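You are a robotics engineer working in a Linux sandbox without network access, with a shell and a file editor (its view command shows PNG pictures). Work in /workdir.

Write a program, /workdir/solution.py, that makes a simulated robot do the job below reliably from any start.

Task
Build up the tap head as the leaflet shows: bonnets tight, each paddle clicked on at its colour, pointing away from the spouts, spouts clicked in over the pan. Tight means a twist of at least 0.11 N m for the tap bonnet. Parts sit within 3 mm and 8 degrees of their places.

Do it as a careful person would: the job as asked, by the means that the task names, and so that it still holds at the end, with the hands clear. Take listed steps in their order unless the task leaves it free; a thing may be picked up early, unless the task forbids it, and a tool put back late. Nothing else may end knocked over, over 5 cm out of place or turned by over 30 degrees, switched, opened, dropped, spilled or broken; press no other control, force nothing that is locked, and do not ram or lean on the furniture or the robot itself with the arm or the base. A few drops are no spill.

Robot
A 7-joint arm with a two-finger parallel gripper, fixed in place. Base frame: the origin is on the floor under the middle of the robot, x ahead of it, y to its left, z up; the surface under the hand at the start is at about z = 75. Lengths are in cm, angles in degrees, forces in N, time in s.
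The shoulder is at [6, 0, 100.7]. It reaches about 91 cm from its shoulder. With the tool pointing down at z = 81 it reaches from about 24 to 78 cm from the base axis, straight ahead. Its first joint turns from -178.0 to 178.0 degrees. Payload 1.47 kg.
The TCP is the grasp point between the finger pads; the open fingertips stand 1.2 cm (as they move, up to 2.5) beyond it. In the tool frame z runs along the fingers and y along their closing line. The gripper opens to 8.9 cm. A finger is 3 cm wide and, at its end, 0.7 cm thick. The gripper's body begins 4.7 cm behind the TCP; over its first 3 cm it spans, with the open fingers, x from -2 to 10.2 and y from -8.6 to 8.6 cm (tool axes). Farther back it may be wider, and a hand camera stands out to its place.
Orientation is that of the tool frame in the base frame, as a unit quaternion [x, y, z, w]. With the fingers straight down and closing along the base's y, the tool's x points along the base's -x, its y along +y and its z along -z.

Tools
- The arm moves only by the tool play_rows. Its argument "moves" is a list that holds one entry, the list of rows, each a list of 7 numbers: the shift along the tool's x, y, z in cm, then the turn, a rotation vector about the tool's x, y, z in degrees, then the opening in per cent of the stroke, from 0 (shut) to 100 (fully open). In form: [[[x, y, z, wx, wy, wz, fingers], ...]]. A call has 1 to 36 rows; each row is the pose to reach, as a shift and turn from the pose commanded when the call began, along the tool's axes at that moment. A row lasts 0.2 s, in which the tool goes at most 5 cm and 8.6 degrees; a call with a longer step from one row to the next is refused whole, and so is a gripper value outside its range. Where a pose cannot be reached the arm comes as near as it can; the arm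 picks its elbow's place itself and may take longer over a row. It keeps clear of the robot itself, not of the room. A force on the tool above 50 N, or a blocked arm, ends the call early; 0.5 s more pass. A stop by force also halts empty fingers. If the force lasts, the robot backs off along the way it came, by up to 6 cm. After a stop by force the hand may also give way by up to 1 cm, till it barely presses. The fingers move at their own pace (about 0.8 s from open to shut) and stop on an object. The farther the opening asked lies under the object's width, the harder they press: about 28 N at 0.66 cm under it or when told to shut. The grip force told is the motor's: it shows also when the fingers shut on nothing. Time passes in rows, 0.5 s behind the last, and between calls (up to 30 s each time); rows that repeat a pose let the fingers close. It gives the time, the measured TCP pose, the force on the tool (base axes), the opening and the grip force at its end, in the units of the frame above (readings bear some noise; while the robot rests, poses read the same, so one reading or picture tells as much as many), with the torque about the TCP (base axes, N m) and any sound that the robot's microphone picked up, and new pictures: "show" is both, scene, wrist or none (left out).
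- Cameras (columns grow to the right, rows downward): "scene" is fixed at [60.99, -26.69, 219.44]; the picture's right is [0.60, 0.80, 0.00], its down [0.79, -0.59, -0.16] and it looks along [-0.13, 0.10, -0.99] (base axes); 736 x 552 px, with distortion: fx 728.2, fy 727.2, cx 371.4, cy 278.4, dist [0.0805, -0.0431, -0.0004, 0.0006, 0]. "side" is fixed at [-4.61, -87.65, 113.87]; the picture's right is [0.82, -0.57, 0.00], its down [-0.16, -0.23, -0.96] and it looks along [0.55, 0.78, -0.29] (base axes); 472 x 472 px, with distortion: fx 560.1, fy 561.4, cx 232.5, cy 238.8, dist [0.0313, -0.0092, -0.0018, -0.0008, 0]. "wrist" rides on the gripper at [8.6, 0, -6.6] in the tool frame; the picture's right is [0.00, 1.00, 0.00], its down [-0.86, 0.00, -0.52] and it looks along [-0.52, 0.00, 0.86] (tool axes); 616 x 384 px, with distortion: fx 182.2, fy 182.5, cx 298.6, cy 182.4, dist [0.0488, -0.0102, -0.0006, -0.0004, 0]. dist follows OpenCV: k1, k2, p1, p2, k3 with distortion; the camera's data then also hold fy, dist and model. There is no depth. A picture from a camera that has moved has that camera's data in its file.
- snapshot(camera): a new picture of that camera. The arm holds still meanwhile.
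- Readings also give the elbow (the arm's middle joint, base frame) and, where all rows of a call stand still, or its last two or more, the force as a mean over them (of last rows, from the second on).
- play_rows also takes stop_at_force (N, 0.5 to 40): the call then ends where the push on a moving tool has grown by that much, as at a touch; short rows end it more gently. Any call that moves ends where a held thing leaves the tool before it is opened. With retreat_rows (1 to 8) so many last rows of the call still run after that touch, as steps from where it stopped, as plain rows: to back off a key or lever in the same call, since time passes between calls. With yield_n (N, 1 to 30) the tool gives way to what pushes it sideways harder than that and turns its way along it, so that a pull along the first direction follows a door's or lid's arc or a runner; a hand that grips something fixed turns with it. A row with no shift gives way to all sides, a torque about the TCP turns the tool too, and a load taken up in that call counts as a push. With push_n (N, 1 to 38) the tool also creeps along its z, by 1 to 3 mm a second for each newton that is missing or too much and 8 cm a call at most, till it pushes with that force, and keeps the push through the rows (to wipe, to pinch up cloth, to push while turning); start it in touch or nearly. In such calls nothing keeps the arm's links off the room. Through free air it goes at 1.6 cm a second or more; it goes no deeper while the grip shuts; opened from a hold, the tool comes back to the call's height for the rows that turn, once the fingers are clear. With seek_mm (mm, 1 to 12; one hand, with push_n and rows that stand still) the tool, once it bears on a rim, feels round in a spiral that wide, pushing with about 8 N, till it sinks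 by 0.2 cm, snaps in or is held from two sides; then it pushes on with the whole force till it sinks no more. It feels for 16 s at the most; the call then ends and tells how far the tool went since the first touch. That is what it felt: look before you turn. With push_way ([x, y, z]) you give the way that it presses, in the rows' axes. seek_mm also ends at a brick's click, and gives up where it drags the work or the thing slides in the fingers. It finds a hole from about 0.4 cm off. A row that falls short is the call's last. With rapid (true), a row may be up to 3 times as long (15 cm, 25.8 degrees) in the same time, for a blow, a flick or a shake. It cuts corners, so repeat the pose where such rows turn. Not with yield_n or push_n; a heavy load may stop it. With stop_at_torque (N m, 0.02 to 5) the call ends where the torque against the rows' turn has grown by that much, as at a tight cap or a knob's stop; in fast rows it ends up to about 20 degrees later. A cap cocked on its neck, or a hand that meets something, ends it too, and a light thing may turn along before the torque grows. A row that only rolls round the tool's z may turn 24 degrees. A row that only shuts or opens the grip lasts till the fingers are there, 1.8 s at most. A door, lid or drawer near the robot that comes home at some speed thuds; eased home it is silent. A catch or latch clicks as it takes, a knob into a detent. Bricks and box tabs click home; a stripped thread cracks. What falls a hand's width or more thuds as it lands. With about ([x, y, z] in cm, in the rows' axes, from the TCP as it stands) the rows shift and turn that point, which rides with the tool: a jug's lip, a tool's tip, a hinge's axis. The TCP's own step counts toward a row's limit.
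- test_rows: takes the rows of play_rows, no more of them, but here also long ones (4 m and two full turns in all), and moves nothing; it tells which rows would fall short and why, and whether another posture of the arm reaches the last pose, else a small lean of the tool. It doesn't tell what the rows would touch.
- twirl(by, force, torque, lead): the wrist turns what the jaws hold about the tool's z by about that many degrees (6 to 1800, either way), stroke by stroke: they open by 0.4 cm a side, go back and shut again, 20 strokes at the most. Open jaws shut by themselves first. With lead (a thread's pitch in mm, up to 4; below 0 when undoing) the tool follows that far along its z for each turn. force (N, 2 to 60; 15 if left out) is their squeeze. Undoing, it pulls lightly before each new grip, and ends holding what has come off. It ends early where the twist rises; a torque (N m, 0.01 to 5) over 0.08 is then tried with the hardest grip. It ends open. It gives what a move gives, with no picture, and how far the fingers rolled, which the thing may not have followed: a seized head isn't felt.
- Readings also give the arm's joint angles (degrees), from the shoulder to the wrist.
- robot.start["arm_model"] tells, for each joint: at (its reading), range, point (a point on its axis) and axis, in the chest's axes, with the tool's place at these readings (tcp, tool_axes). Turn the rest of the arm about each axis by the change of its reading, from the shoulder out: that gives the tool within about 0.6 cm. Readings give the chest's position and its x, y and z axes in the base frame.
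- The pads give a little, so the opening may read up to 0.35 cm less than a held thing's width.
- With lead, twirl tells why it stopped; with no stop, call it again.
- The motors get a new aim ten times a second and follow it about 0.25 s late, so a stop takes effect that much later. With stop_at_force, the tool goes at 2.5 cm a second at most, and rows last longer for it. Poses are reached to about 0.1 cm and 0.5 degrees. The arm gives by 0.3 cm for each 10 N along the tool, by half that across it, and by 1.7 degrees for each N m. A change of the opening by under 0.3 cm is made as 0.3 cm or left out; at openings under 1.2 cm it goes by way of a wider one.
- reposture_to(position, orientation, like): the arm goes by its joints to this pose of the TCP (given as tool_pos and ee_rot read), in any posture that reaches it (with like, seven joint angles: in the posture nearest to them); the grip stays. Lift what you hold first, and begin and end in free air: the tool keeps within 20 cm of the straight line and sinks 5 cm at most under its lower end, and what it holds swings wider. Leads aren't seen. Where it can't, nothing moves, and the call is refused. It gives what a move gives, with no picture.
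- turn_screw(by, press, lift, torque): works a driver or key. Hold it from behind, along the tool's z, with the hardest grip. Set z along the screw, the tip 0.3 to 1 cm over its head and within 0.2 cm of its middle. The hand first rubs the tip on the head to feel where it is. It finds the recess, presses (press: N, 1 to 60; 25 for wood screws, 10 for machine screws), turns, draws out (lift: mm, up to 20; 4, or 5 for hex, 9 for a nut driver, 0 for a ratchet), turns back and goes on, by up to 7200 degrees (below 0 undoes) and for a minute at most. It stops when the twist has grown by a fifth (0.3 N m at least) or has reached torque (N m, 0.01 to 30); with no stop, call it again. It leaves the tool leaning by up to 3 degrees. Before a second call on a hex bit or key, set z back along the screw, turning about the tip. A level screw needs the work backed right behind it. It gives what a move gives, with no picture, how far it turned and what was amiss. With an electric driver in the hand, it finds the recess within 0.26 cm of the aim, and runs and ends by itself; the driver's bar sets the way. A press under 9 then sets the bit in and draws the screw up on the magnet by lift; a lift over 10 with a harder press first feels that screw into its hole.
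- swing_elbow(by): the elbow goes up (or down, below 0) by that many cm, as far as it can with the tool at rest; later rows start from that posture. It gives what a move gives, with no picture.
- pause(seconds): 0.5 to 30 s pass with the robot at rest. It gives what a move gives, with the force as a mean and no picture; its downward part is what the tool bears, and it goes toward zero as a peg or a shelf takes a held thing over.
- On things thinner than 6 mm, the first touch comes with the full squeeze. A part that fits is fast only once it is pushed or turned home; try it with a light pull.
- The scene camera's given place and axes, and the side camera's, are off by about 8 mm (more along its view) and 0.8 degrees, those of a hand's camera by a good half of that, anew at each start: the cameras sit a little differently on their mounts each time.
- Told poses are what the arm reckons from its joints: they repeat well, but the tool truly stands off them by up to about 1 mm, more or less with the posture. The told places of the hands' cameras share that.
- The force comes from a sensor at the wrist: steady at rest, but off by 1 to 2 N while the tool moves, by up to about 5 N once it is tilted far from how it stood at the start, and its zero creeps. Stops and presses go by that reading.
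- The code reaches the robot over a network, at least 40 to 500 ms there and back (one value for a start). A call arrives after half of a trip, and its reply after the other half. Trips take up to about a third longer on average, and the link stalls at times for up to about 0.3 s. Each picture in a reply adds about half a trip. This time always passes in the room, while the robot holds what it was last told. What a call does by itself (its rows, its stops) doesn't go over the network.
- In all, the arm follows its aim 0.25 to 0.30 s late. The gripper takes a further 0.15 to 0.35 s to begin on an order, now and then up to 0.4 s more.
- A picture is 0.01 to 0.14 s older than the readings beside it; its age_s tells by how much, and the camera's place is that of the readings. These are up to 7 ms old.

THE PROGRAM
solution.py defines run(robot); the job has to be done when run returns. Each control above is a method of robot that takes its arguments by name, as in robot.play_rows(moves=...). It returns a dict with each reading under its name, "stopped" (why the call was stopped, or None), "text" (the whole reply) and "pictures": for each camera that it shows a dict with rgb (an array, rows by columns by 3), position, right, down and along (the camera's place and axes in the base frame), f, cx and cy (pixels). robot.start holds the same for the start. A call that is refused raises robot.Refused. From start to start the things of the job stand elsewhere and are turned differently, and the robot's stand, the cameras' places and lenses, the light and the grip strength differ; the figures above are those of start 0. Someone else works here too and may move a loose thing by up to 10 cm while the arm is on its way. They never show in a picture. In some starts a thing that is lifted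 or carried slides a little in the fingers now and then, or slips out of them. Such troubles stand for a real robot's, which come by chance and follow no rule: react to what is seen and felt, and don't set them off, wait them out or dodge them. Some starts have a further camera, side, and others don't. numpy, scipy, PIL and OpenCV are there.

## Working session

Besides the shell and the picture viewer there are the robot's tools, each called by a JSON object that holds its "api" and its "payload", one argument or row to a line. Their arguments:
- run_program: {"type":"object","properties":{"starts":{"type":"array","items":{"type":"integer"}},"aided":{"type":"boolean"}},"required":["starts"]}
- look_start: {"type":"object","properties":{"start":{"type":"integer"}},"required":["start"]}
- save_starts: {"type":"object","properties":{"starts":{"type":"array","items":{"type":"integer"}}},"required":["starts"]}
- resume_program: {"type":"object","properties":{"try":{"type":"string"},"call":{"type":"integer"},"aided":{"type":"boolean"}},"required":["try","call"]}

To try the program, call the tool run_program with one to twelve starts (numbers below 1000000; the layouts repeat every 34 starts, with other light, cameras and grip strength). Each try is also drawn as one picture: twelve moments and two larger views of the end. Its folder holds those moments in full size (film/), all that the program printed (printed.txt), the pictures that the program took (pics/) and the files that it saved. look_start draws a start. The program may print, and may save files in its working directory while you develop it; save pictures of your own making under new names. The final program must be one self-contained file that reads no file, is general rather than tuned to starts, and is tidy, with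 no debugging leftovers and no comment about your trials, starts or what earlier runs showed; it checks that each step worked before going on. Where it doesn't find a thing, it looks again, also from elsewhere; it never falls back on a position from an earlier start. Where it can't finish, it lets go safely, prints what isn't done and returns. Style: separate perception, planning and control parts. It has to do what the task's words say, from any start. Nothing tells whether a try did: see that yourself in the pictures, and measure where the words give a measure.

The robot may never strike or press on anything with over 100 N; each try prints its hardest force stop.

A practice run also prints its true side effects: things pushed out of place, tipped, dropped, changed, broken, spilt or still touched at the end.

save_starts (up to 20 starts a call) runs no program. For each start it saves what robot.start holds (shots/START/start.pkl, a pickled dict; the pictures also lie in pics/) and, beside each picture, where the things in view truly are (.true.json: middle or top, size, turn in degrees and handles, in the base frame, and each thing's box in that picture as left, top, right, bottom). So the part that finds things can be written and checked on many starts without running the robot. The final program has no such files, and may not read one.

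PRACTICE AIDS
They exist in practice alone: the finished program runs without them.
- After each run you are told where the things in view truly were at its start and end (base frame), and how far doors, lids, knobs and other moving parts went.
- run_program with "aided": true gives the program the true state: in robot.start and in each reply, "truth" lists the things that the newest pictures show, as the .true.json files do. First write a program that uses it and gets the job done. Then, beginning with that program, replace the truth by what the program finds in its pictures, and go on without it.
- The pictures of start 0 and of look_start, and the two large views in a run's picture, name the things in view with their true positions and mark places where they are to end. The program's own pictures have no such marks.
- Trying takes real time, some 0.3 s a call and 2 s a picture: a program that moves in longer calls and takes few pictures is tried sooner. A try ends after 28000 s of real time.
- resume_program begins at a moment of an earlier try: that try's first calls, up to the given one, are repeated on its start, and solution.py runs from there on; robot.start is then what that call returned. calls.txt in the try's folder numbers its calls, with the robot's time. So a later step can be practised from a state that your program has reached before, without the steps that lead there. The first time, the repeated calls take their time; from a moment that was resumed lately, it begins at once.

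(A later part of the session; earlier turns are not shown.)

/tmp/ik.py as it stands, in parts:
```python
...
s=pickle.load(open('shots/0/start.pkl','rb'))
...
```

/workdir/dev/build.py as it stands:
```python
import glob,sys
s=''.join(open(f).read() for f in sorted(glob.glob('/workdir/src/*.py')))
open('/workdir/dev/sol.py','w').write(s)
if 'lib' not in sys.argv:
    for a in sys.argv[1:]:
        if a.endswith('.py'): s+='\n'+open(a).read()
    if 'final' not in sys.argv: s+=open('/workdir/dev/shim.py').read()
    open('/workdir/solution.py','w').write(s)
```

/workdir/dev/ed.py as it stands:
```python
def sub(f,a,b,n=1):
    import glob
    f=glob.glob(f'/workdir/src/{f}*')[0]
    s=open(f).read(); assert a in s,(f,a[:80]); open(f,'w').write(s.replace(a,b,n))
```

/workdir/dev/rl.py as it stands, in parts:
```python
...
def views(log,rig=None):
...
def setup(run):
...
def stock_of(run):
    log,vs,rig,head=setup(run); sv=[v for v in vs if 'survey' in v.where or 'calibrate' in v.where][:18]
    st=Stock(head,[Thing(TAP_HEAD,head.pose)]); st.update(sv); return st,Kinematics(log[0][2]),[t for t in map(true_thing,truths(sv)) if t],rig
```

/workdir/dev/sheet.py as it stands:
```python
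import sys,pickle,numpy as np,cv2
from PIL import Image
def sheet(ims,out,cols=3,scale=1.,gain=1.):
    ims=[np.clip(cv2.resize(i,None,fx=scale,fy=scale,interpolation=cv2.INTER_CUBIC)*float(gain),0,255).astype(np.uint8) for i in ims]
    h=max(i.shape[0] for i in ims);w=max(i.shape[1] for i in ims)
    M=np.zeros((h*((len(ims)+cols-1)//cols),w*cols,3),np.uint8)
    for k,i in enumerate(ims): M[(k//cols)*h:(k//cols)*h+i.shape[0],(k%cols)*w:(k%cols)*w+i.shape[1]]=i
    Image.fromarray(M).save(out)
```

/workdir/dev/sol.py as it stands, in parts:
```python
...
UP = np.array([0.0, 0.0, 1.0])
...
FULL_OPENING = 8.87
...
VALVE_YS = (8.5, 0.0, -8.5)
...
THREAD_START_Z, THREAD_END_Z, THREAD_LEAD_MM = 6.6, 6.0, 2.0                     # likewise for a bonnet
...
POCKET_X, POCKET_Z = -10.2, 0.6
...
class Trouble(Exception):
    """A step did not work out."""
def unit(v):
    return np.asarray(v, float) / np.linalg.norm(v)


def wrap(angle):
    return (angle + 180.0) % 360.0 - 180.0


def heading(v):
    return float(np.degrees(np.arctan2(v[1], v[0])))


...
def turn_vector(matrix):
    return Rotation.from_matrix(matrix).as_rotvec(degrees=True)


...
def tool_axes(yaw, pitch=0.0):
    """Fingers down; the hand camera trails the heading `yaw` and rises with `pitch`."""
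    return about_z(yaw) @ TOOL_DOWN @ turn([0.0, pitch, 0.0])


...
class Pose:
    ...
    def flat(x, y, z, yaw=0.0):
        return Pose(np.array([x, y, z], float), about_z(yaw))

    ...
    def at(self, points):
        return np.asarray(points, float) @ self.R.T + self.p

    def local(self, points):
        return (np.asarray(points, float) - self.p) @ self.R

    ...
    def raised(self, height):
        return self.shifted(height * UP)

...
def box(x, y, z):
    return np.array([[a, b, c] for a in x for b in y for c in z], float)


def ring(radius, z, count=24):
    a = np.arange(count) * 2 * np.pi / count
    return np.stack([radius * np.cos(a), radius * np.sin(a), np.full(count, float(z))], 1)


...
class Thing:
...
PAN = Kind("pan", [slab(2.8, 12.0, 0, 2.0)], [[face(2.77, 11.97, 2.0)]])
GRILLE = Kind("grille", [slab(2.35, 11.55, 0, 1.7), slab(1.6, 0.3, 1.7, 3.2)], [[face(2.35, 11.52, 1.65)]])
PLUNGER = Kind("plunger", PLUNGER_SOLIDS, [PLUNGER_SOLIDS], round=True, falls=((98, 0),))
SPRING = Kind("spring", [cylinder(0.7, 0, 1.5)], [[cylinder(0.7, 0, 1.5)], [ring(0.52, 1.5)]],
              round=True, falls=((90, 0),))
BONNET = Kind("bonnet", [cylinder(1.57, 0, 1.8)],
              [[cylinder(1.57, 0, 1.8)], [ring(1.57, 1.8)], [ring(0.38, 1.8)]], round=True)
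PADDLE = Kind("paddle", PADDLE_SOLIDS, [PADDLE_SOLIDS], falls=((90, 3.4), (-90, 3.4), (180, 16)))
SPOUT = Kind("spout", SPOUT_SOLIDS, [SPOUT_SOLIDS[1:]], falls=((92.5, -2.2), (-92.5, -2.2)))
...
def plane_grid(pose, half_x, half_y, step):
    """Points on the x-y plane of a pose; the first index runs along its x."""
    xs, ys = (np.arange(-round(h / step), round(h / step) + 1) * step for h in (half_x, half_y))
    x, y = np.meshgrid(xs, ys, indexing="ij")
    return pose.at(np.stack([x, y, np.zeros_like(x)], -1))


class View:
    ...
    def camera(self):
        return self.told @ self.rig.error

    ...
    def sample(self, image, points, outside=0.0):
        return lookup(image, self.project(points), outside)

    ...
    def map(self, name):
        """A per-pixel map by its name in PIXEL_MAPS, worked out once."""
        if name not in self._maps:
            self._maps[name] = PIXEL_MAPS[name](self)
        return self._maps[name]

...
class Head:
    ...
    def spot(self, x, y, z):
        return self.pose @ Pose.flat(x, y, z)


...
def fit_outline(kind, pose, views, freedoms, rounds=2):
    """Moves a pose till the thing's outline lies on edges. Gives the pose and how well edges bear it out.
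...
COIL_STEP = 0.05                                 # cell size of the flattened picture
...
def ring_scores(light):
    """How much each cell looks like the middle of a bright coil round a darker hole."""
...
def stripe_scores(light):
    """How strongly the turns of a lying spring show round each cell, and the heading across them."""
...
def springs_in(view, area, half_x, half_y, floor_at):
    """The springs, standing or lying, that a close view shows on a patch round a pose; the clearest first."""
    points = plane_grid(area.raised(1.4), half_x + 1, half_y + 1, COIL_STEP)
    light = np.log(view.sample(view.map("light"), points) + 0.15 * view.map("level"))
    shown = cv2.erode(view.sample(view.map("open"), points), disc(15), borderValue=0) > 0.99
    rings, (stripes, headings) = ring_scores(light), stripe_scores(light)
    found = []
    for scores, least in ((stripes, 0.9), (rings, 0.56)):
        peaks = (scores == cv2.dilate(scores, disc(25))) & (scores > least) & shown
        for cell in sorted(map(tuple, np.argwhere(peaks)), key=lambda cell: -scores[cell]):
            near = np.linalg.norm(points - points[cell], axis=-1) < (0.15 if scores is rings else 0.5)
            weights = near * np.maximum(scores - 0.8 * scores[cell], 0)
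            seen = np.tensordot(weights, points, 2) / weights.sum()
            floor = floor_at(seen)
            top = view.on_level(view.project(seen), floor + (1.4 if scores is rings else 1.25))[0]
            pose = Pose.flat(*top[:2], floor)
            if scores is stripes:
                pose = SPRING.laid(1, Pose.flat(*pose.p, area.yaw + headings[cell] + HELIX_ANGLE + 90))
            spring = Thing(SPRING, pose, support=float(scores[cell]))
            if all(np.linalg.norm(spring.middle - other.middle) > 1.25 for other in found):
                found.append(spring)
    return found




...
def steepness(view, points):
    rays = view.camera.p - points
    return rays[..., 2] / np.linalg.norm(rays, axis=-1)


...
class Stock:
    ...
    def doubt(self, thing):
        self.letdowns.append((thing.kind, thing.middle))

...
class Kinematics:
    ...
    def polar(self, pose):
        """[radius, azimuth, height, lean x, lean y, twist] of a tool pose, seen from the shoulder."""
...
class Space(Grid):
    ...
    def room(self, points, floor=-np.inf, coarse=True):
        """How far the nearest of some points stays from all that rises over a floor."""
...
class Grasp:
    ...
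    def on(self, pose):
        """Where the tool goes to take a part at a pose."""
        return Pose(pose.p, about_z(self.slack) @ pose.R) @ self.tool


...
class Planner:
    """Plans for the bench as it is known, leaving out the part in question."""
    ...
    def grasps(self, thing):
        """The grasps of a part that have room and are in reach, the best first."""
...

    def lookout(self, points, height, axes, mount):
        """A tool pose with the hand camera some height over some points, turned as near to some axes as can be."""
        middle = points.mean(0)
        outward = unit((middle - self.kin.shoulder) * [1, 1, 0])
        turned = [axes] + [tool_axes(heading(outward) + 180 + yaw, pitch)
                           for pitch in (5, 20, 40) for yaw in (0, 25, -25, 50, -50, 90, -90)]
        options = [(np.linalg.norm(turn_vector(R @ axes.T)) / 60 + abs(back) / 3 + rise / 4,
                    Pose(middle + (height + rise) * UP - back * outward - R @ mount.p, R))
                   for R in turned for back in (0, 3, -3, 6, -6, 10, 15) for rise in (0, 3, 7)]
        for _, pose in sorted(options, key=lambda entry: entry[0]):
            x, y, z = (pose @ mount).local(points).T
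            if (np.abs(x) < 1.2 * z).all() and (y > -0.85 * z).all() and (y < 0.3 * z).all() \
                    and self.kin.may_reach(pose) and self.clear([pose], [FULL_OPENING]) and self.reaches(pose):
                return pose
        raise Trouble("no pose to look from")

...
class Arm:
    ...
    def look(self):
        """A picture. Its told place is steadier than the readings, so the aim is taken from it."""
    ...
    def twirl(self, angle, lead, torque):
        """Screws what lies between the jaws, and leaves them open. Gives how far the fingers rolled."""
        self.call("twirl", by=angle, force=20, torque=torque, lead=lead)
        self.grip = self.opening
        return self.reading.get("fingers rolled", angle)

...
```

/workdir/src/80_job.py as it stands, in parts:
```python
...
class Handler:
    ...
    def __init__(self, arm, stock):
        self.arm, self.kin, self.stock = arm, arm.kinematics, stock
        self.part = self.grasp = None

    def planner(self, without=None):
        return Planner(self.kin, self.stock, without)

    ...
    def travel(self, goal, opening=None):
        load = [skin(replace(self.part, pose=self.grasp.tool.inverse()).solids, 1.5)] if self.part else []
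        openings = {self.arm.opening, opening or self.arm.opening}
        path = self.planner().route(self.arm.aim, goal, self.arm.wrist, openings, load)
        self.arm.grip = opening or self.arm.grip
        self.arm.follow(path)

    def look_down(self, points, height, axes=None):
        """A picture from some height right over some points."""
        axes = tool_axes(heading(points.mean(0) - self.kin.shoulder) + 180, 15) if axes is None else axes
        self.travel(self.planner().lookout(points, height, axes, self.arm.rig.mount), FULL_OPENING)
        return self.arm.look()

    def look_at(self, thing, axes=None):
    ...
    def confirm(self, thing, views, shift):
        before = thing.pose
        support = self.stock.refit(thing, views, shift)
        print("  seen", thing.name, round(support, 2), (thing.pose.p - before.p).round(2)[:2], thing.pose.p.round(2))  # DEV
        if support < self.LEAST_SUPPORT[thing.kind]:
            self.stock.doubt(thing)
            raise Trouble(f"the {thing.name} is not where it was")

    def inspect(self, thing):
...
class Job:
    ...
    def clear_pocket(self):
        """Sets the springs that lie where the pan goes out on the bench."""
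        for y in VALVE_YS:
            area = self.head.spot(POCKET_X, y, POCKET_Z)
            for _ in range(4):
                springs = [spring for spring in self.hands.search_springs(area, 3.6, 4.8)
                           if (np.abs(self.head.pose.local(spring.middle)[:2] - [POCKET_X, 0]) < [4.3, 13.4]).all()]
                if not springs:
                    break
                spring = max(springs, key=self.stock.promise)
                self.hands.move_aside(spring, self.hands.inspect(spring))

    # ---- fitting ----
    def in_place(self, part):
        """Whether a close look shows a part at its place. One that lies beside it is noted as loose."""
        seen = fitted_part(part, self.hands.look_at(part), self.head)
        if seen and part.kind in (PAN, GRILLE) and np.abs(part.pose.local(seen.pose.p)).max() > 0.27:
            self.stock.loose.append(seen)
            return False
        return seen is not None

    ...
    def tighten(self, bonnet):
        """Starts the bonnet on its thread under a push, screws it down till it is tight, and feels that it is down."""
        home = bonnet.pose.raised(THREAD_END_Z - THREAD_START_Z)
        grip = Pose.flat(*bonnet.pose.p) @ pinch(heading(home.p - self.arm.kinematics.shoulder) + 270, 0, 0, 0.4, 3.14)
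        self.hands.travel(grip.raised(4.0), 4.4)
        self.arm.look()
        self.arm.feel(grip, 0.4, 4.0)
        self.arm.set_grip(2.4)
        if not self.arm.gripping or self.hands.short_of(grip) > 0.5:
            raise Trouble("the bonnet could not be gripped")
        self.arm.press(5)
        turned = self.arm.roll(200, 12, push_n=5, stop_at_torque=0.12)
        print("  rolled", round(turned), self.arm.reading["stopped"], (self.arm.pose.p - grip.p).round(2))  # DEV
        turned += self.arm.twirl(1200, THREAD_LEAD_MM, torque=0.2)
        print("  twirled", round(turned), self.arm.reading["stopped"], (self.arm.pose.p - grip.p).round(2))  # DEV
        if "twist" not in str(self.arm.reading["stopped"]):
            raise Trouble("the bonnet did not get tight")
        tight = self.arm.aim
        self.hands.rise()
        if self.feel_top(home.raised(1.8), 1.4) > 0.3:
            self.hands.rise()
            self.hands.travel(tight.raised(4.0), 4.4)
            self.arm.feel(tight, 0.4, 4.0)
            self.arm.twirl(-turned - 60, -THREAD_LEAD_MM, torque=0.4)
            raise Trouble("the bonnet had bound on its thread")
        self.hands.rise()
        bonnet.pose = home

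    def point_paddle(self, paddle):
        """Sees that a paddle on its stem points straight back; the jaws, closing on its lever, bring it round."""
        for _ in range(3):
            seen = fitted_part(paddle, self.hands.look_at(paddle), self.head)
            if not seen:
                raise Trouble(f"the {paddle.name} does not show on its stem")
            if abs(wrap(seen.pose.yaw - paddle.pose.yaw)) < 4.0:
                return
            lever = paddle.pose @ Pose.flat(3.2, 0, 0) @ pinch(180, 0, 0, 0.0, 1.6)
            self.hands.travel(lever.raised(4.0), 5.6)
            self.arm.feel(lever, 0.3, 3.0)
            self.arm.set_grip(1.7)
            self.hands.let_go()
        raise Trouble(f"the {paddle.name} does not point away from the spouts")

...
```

View /workdir/v/a.png

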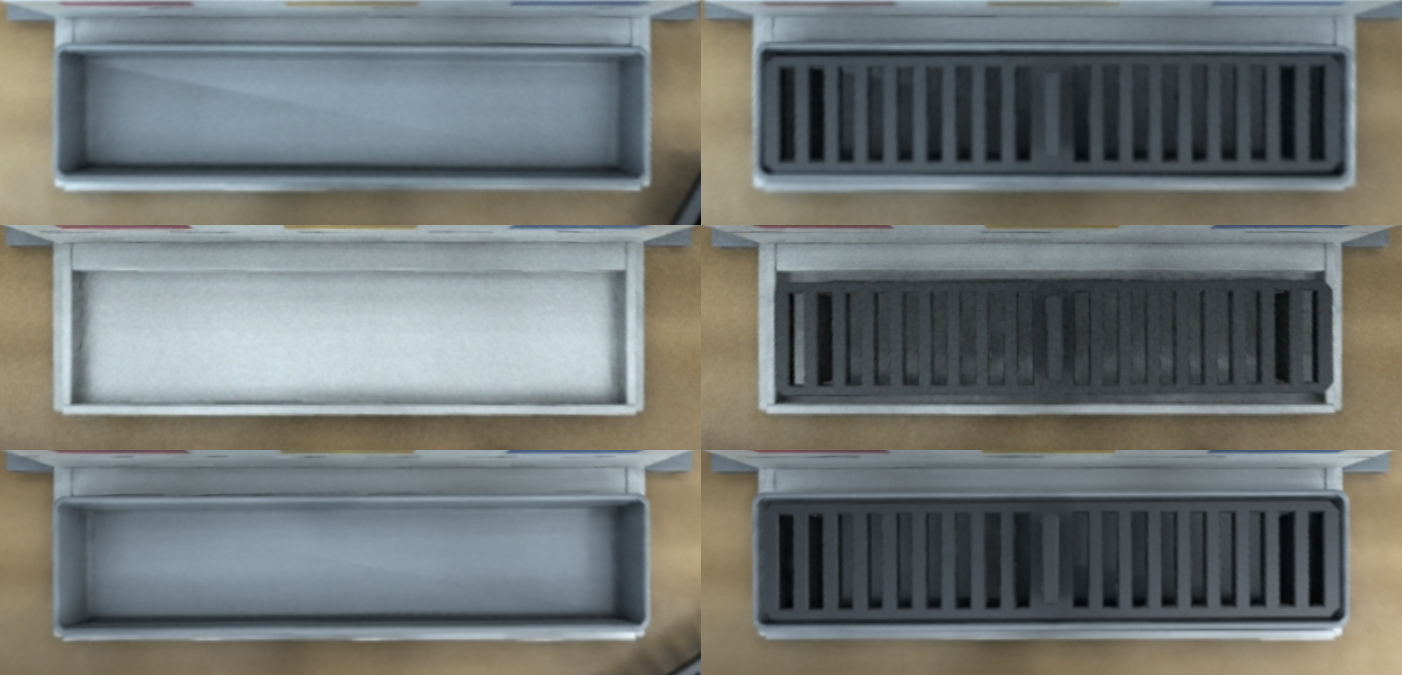

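```bash
cd /workdir && cat > /tmp/a.py <<'E'
from rl import *
import re
ims=[]; rows=[]
def rect(v,pose,hx,hy,st):
    return v.sample(v.rgb,plane_grid(pose,hx,hy,st))[::-1,::-1]
for k in range(136,144):
    run=f'022_start{k}'
    log,vs,rig,head=setup(run)
    L=[v for v in vs if 'in_place' in v.where][2:11]
    out=[]
    for j,v in enumerate(L):
        y=VALVE_YS[j%3]
        if j in (0,4,5,6) and k<142: ims.append(rect(v,head.spot(0,y,7.3),2,2,.025))
        cup=np.vstack([ring(r,5.6) for r in (.5,.6,.7)]); t=v.sample(v.map('tint'),head.spot(0,y,0).at(cup))
        pts=plane_grid(head.spot(0,y,7.25),1.2,1.2,COIL_STEP); light=np.log(v.sample(v.map('light'),pts)+.15*v.map('level'))
        rs=ring_scores(light)[19:30,19:30].max()
        li=lambda r,z: np.median(v.sample(v.map('light'),head.spot(0,y,0).at(ring(r,z))))
        out.append(f'{(t[:,1]>.25).mean():.1f},{rs:.2f},{li(.78,6.9)/li(1.05,6.9):.2f}')
    print(k,' '.join(out))
sheet(ims,'v/a.png',8,1,1.2)
E
dev/py /tmp/a.py
```

```text
136 0.9,0.25,0.30 0.9,0.16,0.30 1.0,0.09,0.28 0.1,0.42,0.41 0.1,0.40,0.44 0.2,0.50,0.39 0.0,0.20,0.95 0.0,0.15,0.96 0.0,0.23,0.95
137 0.9,0.18,0.27 0.9,0.15,0.28 0.9,0.12,0.26 0.1,0.41,0.41 0.0,0.55,0.33 0.1,0.46,0.37 0.0,0.18,0.96 0.0,0.21,0.94 0.0,0.09,0.94
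138 0.8,0.18,0.27 0.8,0.20,0.30 0.9,0.17,0.29 0.0,0.62,0.37 0.0,0.45,0.36 0.1,0.62,0.47 0.0,0.18,0.96 0.0,0.17,0.95 0.0,0.14,0.97
139 1.0,0.09,0.26 0.9,0.16,0.27 0.9,0.11,0.26 0.2,0.60,0.37 0.9,0.14,0.27 0.0,0.75,0.37 0.0,0.37,0.95 0.0,0.27,0.95 0.0,0.17,0.95
140 0.9,0.17,0.31 0.9,0.17,0.30 1.0,0.13,0.26 0.0,0.73,0.41 0.1,0.56,0.41 1.0,0.21,0.29 0.0,0.15,0.94 0.0,0.23,0.94 0.0,0.21,0.95
141 0.9,0.19,0.30 0.9,0.12,0.31 0.9,0.14,0.31 0.0,0.19,0.40 0.1,0.29,0.47 0.0,0.36,0.47 0.0,0.14,0.93 0.0,0.15,0.94 0.0,0.12,0.94
142 0.8,0.11,0.28 0.8,0.17,0.30 0.9,0.17,0.32 0.0,0.56,0.42 0.1,0.46,0.38 0.0,0.56,0.43 0.0,0.12,0.96 0.0,0.11,0.95 0.0,0.29,0.94
143 1.0,0.06,0.27 0.9,0.12,0.25 0.9,0.16,0.29 0.2,0.74,0.34 0.2,0.71,0.34 0.2,0.86,0.35 0.0,0.48,0.94 0.0,0.27,0.95 0.0,0.32,0.96
```

View /workdir/v/a.png

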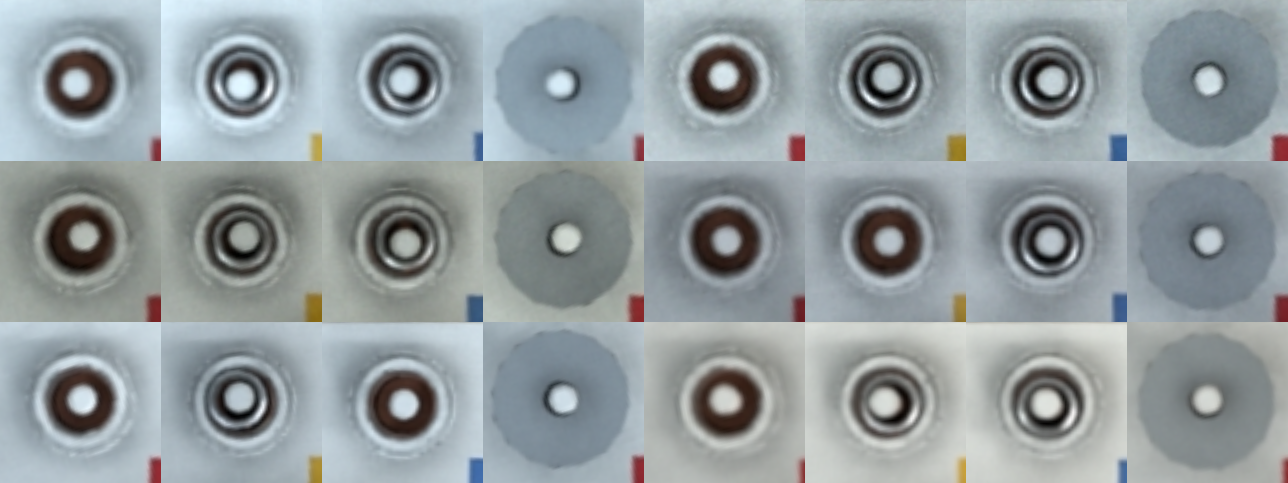

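```bash
cd /workdir && cat > src/35_check.py <<'E'

# =============================================================================
# Perception: whether a part is at its place on the head
# =============================================================================

def rim(half_x, half_y, z):
    """Points along the four sides of a rectangle, as many on each."""
    along = np.linspace(-0.8, 0.8, 12)
    return np.array([point for t in along for side in (-1, 1)
                     for point in ([side * half_x, t * half_y, z], [t * half_x, side * half_y, z])])


SLOTS = [(side, k * 1.16) for side in (-1, 1) for k in range(-9, 10) if k]
SHADING = {                                      # points that are lighter than their partners when seen from above
    PAN: (rim(2.69, 11.88, 2.0), rim(2.45, 11.6, 2.0)),
    GRILLE: (np.array([[side * x, y + dy, 1.8] for side, y in SLOTS for x, dy in ((2.0, 0), (1.6, 0.45), (1.6, -0.45))]),
             np.array([[side * x, y + dy, 1.8] for side, y in SLOTS for x, dy in ((1.7, 0), (1.6, 0.13), (1.6, -0.13))])),
}


def match_shading(thing, view, reach):
    """The pan or the grille at the pose, within some reach, at which its shading shows best."""
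    light = np.log(view.map("light") + 0.1 * view.map("level"))

    def score(pose):
        lighter, darker = (view.sample(light, pose.at(points)) for points in SHADING[thing.kind])
        return float(np.tanh((lighter - darker) / 0.3).mean())

    pose = thing.pose
    for size in (reach, reach / 4):
        steps = np.linspace(-size, size, 7)
        pose = max((pose @ Pose.flat(x, y, 0, 3 * yaw) for x, y, yaw in product(steps, steps, steps[::3])), key=score)
    return replace(thing, pose=pose, support=score(pose))


def fitted_part(part, view):
    """The part as a view from above shows it at or close by its place, or None."""
    def light(radius):
        return np.median(view.sample(view.map("light"), part.pose.at(ring(radius, 0.3))))

    if part.kind in (PLUNGER, SPRING):
        cup = part.pose.at(np.vstack([ring(radius, 1.0 if part.kind is PLUNGER else -0.2) for radius in (0.5, 0.6, 0.7)]))
        cup_shows = (view.sample(view.map("tint"), cup)[:, 1] > 0.25).mean() > 0.52
        return part if cup_shows == (part.kind is PLUNGER) else None
    if part.kind is BONNET:
        return part if light(0.78) > 0.75 * light(1.05) else None
    if part.kind in SHADING:
        seen = match_shading(part, view, 0.55)
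    else:
        seen = replace(part)
        seen.pose, seen.support = fit_outline(part.kind, part.pose, [view], [(np.zeros(3), 20 * UP)])
    print("  fitted", part.name, round(seen.support, 2), part.pose.local(seen.pose.p).round(2), round(wrap(seen.pose.yaw - part.pose.yaw), 1))  # DEV
    return seen if seen.support > {PAN: 0.4, GRILLE: 0.3, PADDLE: 0.5, SPOUT: 0.27}[part.kind] else None


E
sed -i 's/self.hands.look_at(part), self.head)/self.hands.look_at(part))/; s/self.hands.look_at(paddle), self.head)/self.hands.look_at(paddle))/' src/80_job.py; python dev/build.py lib
cat > /tmp/a.py <<'E'
from rl import *
ims=[]
sol.print=lambda *a: print(*a[1:],end=' | ')
for k in range(136,144):
    run=f'022_start{k}'
    log,vs,rig,head=setup(run)
    L=[v for v in vs if 'in_place' in v.where]
    print(k,end=' ')
    fitted_part(Thing(PAN,head.spot(POCKET_X,0,.6)),L[0]); fitted_part(Thing(GRILLE,head.spot(POCKET_X,0,1)),L[1]);fitted_part(Thing(GRILLE,head.spot(POCKET_X,0,1)),L[0])
    T={t['name']:head.pose.local(t['centre'])[:2]-[POCKET_X,0] for t in L[1].truth if 'drip' in t['name']}; print([x.round(2).tolist() for x in T.values()])
    if k!=141:
        for y in VALVE_YS: fitted_part(Thing(SPOUT,head.spot(-4,y,2.7)),L[-3])
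        print()
        ims+=[L[-3].sample(L[-3].rgb,plane_grid(head.spot(-7,4,9),6,9,.05))[::-1,::-1]]
sheet(ims,'v/a.png',4,1,1.2)
E
dev/py /tmp/a.py
```

```text
136 pan 0.79 [-0.14 -0.05  0.  ] -0.4 | grille 0.87 [-0.05 -0.05  0.  ] 0.4 | grille 0.19 [-0.55 -0.    0.  ] -0.4 | [[0.05, -0.06], [0.05, 0.04]]
spout 0.34 [0. 0. 0.] 0.5 | spout 0.15 [0. 0. 0.] 21.9 | spout 0.16 [0. 0. 0.] -15.7 | 
137 pan 0.41 [-0.14 -0.55  0.  ] 0.4 | grille 0.46 [-0.09 -0.18  0.  ] 0.4 | grille 0.06 [0.69 0.   0.  ] 1.2 | [[-9.15, 21.65], [-0.01, -0.07]]
spout 0.37 [0. 0. 0.] 0.6 | spout 0.2 [0. 0. 0.] 21.9 | spout 0.16 [0. 0. 0.] -10.7 | 
138 pan 0.82 [-0.14 -0.09  0.  ] 0.0 | grille 0.8 [0. 0. 0.] 0.0 | grille 0.17 [-0.55 -0.18  0.  ] 0.0 | [[0.02, 0.03], [0.02, 0.03]]
spout 0.41 [0. 0. 0.] 1.1 | spout 0.16 [0. 0. 0.] -10.8 | spout 0.18 [0. 0. 0.] -12.9 | 
139 pan 0.43 [-0.18  0.55  0.  ] 0.0 | grille 0.47 [-0.09 -0.14  0.  ] 0.4 | grille 0.02 [ 0.69 -0.19  0.  ] -1.2 | [[-13.58, 13.26], [0.01, -0.15]]
spout 0.36 [0. 0. 0.] 1.3 | spout 0.17 [0. 0. 0.] 15.1 | spout 0.17 [0. 0. 0.] -18.2 | 
140 pan 0.77 [-0.14 -0.09  0.  ] 0.4 | grille 0.86 [ 0.18 -0.05  0.  ] 0.4 | grille 0.18 [-0.64 -0.18  0.  ] 0.4 | [[0.1, 0.03], [0.1, 0.03]]
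spout 0.39 [0. 0. 0.] 1.5 | spout 0.18 [0. 0. 0.] 17.0 | spout 0.15 [0. 0. 0.] -21.7 | 
141 pan 0.79 [-0.09 -0.    0.  ] 0.0 | grille 0.92 [-0.14 -0.09  0.  ] 0.0 | grille 0.17 [-0.55 -0.18  0.  ] 0.0 | [[0.08, 0.07], [-0.06, 0.07]]
142 pan 0.77 [-0.09 -0.05  0.  ] -0.4 | grille 0.83 [-0.05 -0.05  0.  ] 0.0 | grille 0.18 [-0.55  0.    0.  ] -0.4 | [[-0.03, 0.08], [-0.13, -0.02]]
spout 0.39 [0. 0. 0.] -0.4 | spout 0.15 [0. 0. 0.] 14.5 | spout 0.14 [0. 0. 0.] -29.1 | 
143 pan 0.49 [-0.05 -0.6   0.  ] 0.0 | grille 0.38 [-0.14 -0.09  0.  ] 0.0 | grille 0.06 [0.69 0.   0.  ] 1.2 | [[-10.55, 20.48], [0.01, -0.04]]
spout 0.39 [0. 0. 0.] 0.6 | spout 0.17 [0. 0. 0.] 21.5 | spout 0.16 [0. 0. 0.] -8.6 | 
```

View /workdir/v/a.png

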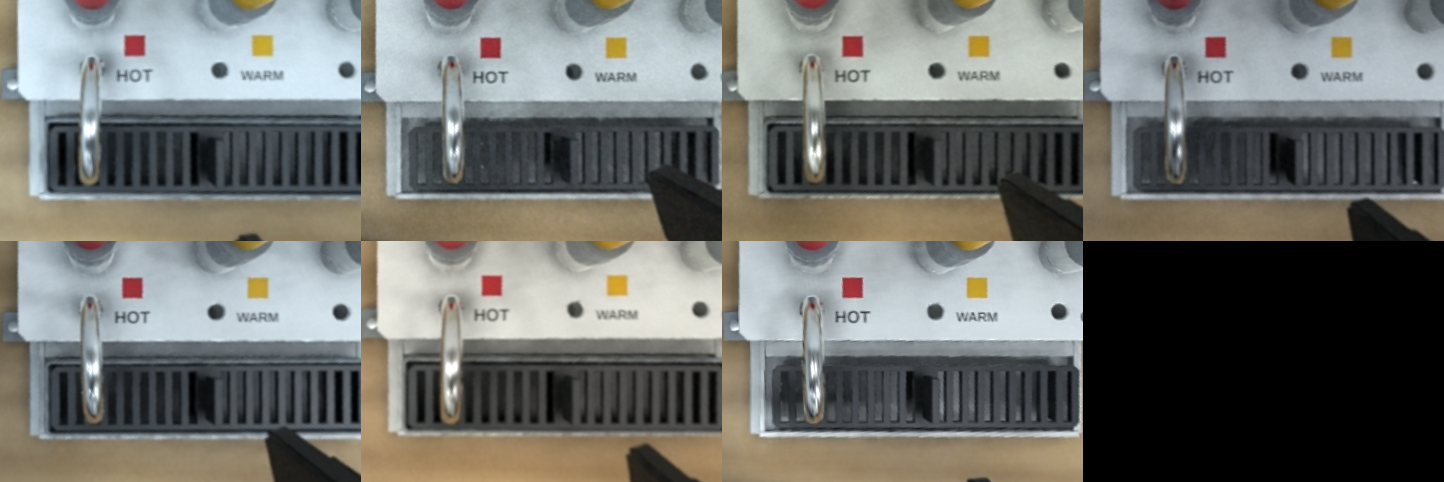

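```bash
cd /workdir && cat > /tmp/a.py <<'E'
from rl import *
D=[]
for k in range(136,144):
    log,vs,rig,head=setup(f'022_start{k}')
    L=[v for v in vs if 'in_place' in v.where]
    T={t['name']:head.pose.local(t['centre'])[:2]-[POCKET_X,0] for t in L[0].truth if 'drip' in t['name']}
    D.append((L[0],head,T.get('drip pan',np.array([9,9]))))
for a in ((2.69,11.88,2.45,11.6),(2.62,11.82,2.42,11.6),(2.64,11.84,2.48,11.66),(2.6,11.8,2.45,11.64)):
    sol.SHADING[PAN]=(rim(a[0],a[1],2),rim(a[2],a[3],2)); out=[]
    for v,head,t in D:
        p=head.spot(POCKET_X,0,.6); s=match_shading(Thing(PAN,p),v,.55)
        out.append(f'{s.support:.2f}'+(str((p.local(s.pose.p)[:2]-t).round(2)) if abs(t).max()<1 else '-'))
    print(a,*out)
log,vs,rig,head=setup('022_start139')
v=[v for v in vs if v.i==155][0]
print([ (t['centre'],t['tilt']) for t in v.truth if 'spring' in t['name']], v.camera.p)
area=Pose.flat(62.45,-2.44,75); pts=plane_grid(area.raised(1.4),2,2,COIL_STEP); light=np.log(v.sample(v.map('light'),pts)+.15*v.map('level'))
print(ring_scores(light).max(), stripe_scores(light)[0].max())
sheet([v.rgb,v.sample(v.rgb,plane_grid(area.raised(1.4),2,2,.012))],'v/a.png',2,1,1.2)
E
dev/py /tmp/a.py; grep -h "seen spring" runs/022*/out.txt | awk '{printf "%s ",$4}'
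```

```text
(2.69, 11.88, 2.45, 11.6) 0.79[-0.19  0.01] 0.41- 0.82[-0.05 -0.02] 0.43- 0.77[-0.04 -0.12] 0.79[-0.1  -0.14] 0.77[-0.06 -0.02] 0.49-
(2.62, 11.82, 2.42, 11.6) 0.84[-0.14  0.01] 0.41- 0.83[-0.01 -0.02] 0.42- 0.81[ 0.01 -0.07] 0.78[-0.05 -0.14] 0.81[-0.01 -0.02] 0.42-
(2.64, 11.84, 2.48, 11.66) 0.71[-0.14  0.01] 0.40- 0.75[-0.01 -0.02] 0.42- 0.70[ 0.01 -0.07] 0.70[-0.1  -0.14] 0.67[-0.01 -0.02] 0.42-
(2.6, 11.8, 2.45, 11.64) 0.76[-0.14  0.01] 0.41- 0.75[-0.01 -0.02] 0.42- 0.75[ 0.01 -0.07] 0.71[-0.05 -0.14] 0.73[-0.01 -0.02] 0.41-
[([62.6, -2.5, 75.7], 0), ([55.5, 14.6, 81.5], 0), ([37.8, 18.8, 75.7], 0)] [52.25322052 -2.06494121 88.81974139]
0.5210637 0.36751983
0.77 0.31 0.9 0.48 0.91 0.48 0.85 0.47 0.84 0.48 0.89 0.52 0.86 0.39 0.9 0.53 0.85 0.51 0.87 0.51 0.81 0.5 0.0 0.86 0.45 0.8 0.27 0.86 0.45 0.88 0.48 0.0 0.88 0.43 0.89 0.38 0.84 0.49 0.8 0.32 0.84 0.48 0.92 0.48 0.89 0.45 0.71 0.35 0.84 0.44 0.85 0.45 0.9 0.39 
```

View /workdir/v/a.png

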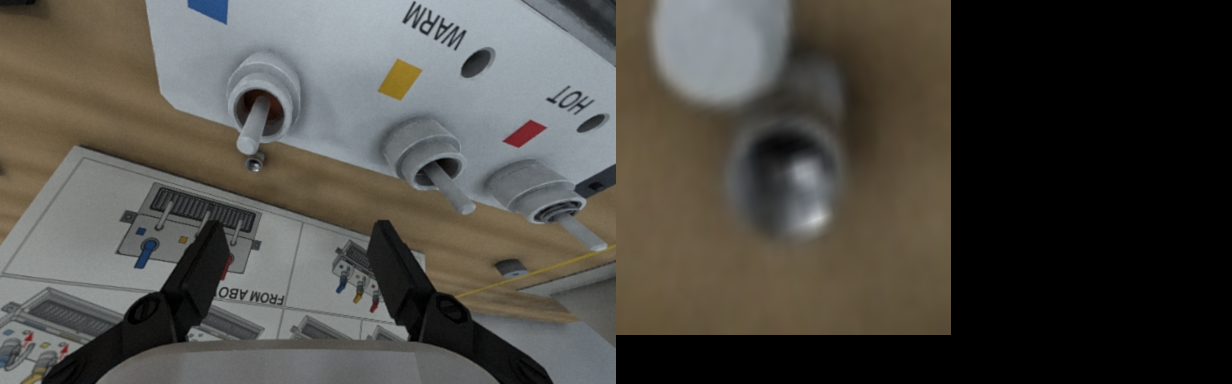

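```bash
cd /workdir && dev/py - <<'E'
from ed import sub
sub('35','PAN: (rim(2.69, 11.88, 2.0), rim(2.45, 11.6, 2.0))','PAN: (rim(2.62, 11.82, 2.0), rim(2.42, 11.6, 2.0))')
sub('35','{PAN: 0.4, GRILLE: 0.3,','{PAN: 0.56, GRILLE: 0.3,')
sub('80','''        if seen and part.kind in (PAN, GRILLE) and np.abs(part.pose.local(seen.pose.p)).max() > 0.27:
''','''        if seen and part.kind in (PAN, GRILLE) and (
                seen.support < 0.6 or np.linalg.norm(seen.pose.p - part.pose.p) > (0.38 if part.kind is PAN else 0.28)):
''')
sub('80','''        turned += self.arm.twirl(1200, THREAD_LEAD_MM, torque=0.2)
        print("  twirled", round(turned), self.arm.reading["stopped"], (self.arm.pose.p - grip.p).round(2))  # DEV
        if "twist" not in str(self.arm.reading["stopped"]):
            raise Trouble("the bonnet did not get tight")
''','''        for _ in range(4):
            turned += self.arm.twirl(1400 - turned, THREAD_LEAD_MM, torque=0.2)
            print("  twirled", round(turned), self.arm.reading["stopped"], (self.arm.pose.p - grip.p).round(2))  # DEV
            if self.arm.reading["stopped"] or turned > 1300:
                break
        if "twist" not in str(self.arm.reading["stopped"]):
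            raise Trouble("the bonnet did not get tight")
''')
sub('55','''    def lookout(self, points, height, axes, mount):
        """A tool pose with the hand camera some height over some points, turned as near to some axes as can be."""
        middle = points.mean(0)
        outward = unit((middle - self.kin.shoulder) * [1, 1, 0])
        turned = [axes] + [tool_axes(heading(outward) + 180 + yaw, pitch)
                           for pitch in (5, 20, 40) for yaw in (0, 25, -25, 50, -50, 90, -90)]
        options = [(np.linalg.norm(turn_vector(R @ axes.T)) / 60 + abs(back) / 3 + rise / 4,
                    Pose(middle + (height + rise) * UP - back * outward - R @ mount.p, R))
                   for R in turned for back in (0, 3, -3, 6, -6, 10, 15) for rise in (0, 3, 7)]
''','''    def lookout(self, points, height, axes, mount, shun=()):
        """A tool pose with the hand camera some height over some points, turned as near to some axes as can be.

        It keeps away from the camera places that are to be shunned, and from those with something in the way.
        """
        middle = points.mean(0)
        outward = unit((middle - self.kin.shoulder) * [1, 1, 0])
        turned = [axes] + [tool_axes(heading(outward) + 180 + yaw, pitch)
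                           for pitch in (5, 20, 40) for yaw in (0, 25, -25, 50, -50, 90, -90, 130, -130)]
        places = []
        for (back, side), rise in product(((0, 0), (3, 0), (-3, 0), (0, 3), (0, -3), (6, 0), (-6, 0), (5, 5), (5, -5),
                                           (10, 0), (15, 0)), (0, 3, 7)):
            place = middle + (height + rise) * UP - back * outward + side * np.cross(UP, outward)
            hidden = self.space.room(np.linspace(middle, place, 25)[6:], coarse=False) < 0.6
            known = sum(np.linalg.norm(place - other) < 2.5 for other in shun)
            places.append((np.hypot(back, side) / 2 + rise / 4 + 3 * hidden + 4 * known, place))
        options = [(cost + np.linalg.norm(turn_vector(R @ axes.T)) / 90, Pose(place - R @ mount.p, R))
                   for R in turned for cost, place in places]
''')
sub('80','''        self.travel(self.planner().lookout(points, height, axes, self.arm.rig.mount), FULL_OPENING)
        return self.arm.look()
''','''        self.travel(self.planner().lookout(points, height, axes, self.arm.rig.mount, self.vain_looks), FULL_OPENING)
        return self.arm.look()
''')
sub('80','''        self.part = self.grasp = None

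    def planner''','''        self.part = self.grasp = None
        self.vain_looks = []                     # where the camera was when a part did not show

    def planner''')
sub('80','''            self.stock.doubt(thing)
            raise Trouble(f"the {thing.name} is not where it was")''','''            self.stock.doubt(thing)
            self.vain_looks.append(views[-1].told.p)
            raise Trouble(f"the {thing.name} is not where it was")''')
sub('27','''    for scores, least in ((stripes, 0.9), (rings, 0.56)):''','''    for scores, least in ((stripes, 0.9), (rings, 0.56 - 0.35 * (1 - steepness(view, area.p)))):''')
E
python dev/build.py lib; cat > /tmp/a.py <<'E'
from rl import *
import time
st,kin,T,rig=stock_of('022_start139'); head=st.head
st.fixed+=[Thing(PLUNGER,head.spot(0,y,4.6)) for y in VALVE_YS]
st.loose=[t for t in st.loose if t.kind is not PLUNGER]
P=Planner(kin,st)
for t in st.loose:
    if t.kind is SPRING:
        g=next(Planner(kin,st,t).grasps(t),None); t0=time.time()
        c=np.vstack(t.solids); pts=box(*zip(c.min(0)[:2],c.max(0)[:2]),(t.top,))
        p=P.lookout(pts,12,g.on(t.pose).R,rig.mount); print(head.pose.local(t.middle).round(1),round(t.support,2),((p@rig.mount).p-pts.mean(0)).round(1),kin.polar(p).round(),kin.polar(g.on(t.pose)).round(),round(time.time()-t0,1))
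E
dev/py /tmp/a.py; grep -n "spring" runs/022_start140/out.txt | head -20
```

```text
[-17.7  12.8   0.7] 0.61 [ 0.  0. 12.] [ 28.  34.  82.   0.  -0. 166.] [ 37.  31.  78.   0.  -0. 169.] 0.1
[-12.4 -50.6   0.7] 0.43 [ 0.  0. 12.] [ 53. -45.  80.  -8.  -9. 135.] [ 57. -50.  78.  -8.  -9. 140.] 0.0
2:[44]   seen spring 0.8 [-0. -0.] [39.9   6.83 75.61]
3:[46]   seen spring 0.27 [0. 0.] [39.9   6.83 75.61]
4:[48]   took spring 0 1.48 18.2 [ 35.  11.  79.   0.  -0. 169.]
39:[140] fitting the spring of the red valve
40:[142]   seen spring 0.86 [0.06 0.04] [44.24 47.02 75.  ]
41:[144]   seen spring 0.45 [0. 0.] [44.24 47.02 75.  ]
42:[146]   took spring 0 1.36 16.6 [ 61.  51.  78.   0.  -0. 209.]
44:[155] fitting the spring of the yellow valve
45:[157]   seen spring 0.88 [0.16 0.09] [28.25 47.83 75.  ]
46:[159]   seen spring 0.48 [0. 0.] [28.25 47.83 75.  ]
47:[161]   took spring 0 1.48 18.8 [ 53.  65.  78.   0.  -0. 195.]
49:[170] fitting the spring of the blue valve
50:[172]   seen spring 0.0 [0. 0.] [41.21 56.12 75.  ]
51:[172] While fitting the spring of the blue valve: the spring is not where it wasTraceback (most recent call last):
  File "/tmp/a.py", line 11, in <module>
    p=P.lookout(pts,12,g.on(t.pose).R,rig.mount); print(head.pose.local(t.middle).round(1),round(t.support,2),((p@rig.mount).p-pts.mean(0)).round(1),kin.polar(p).round(),kin.polar(g.on(t.pose)).round(),round(time.time()-t0,1))
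                       ^^^^
AttributeError: 'NoneType' object has no attribute 'on'
```

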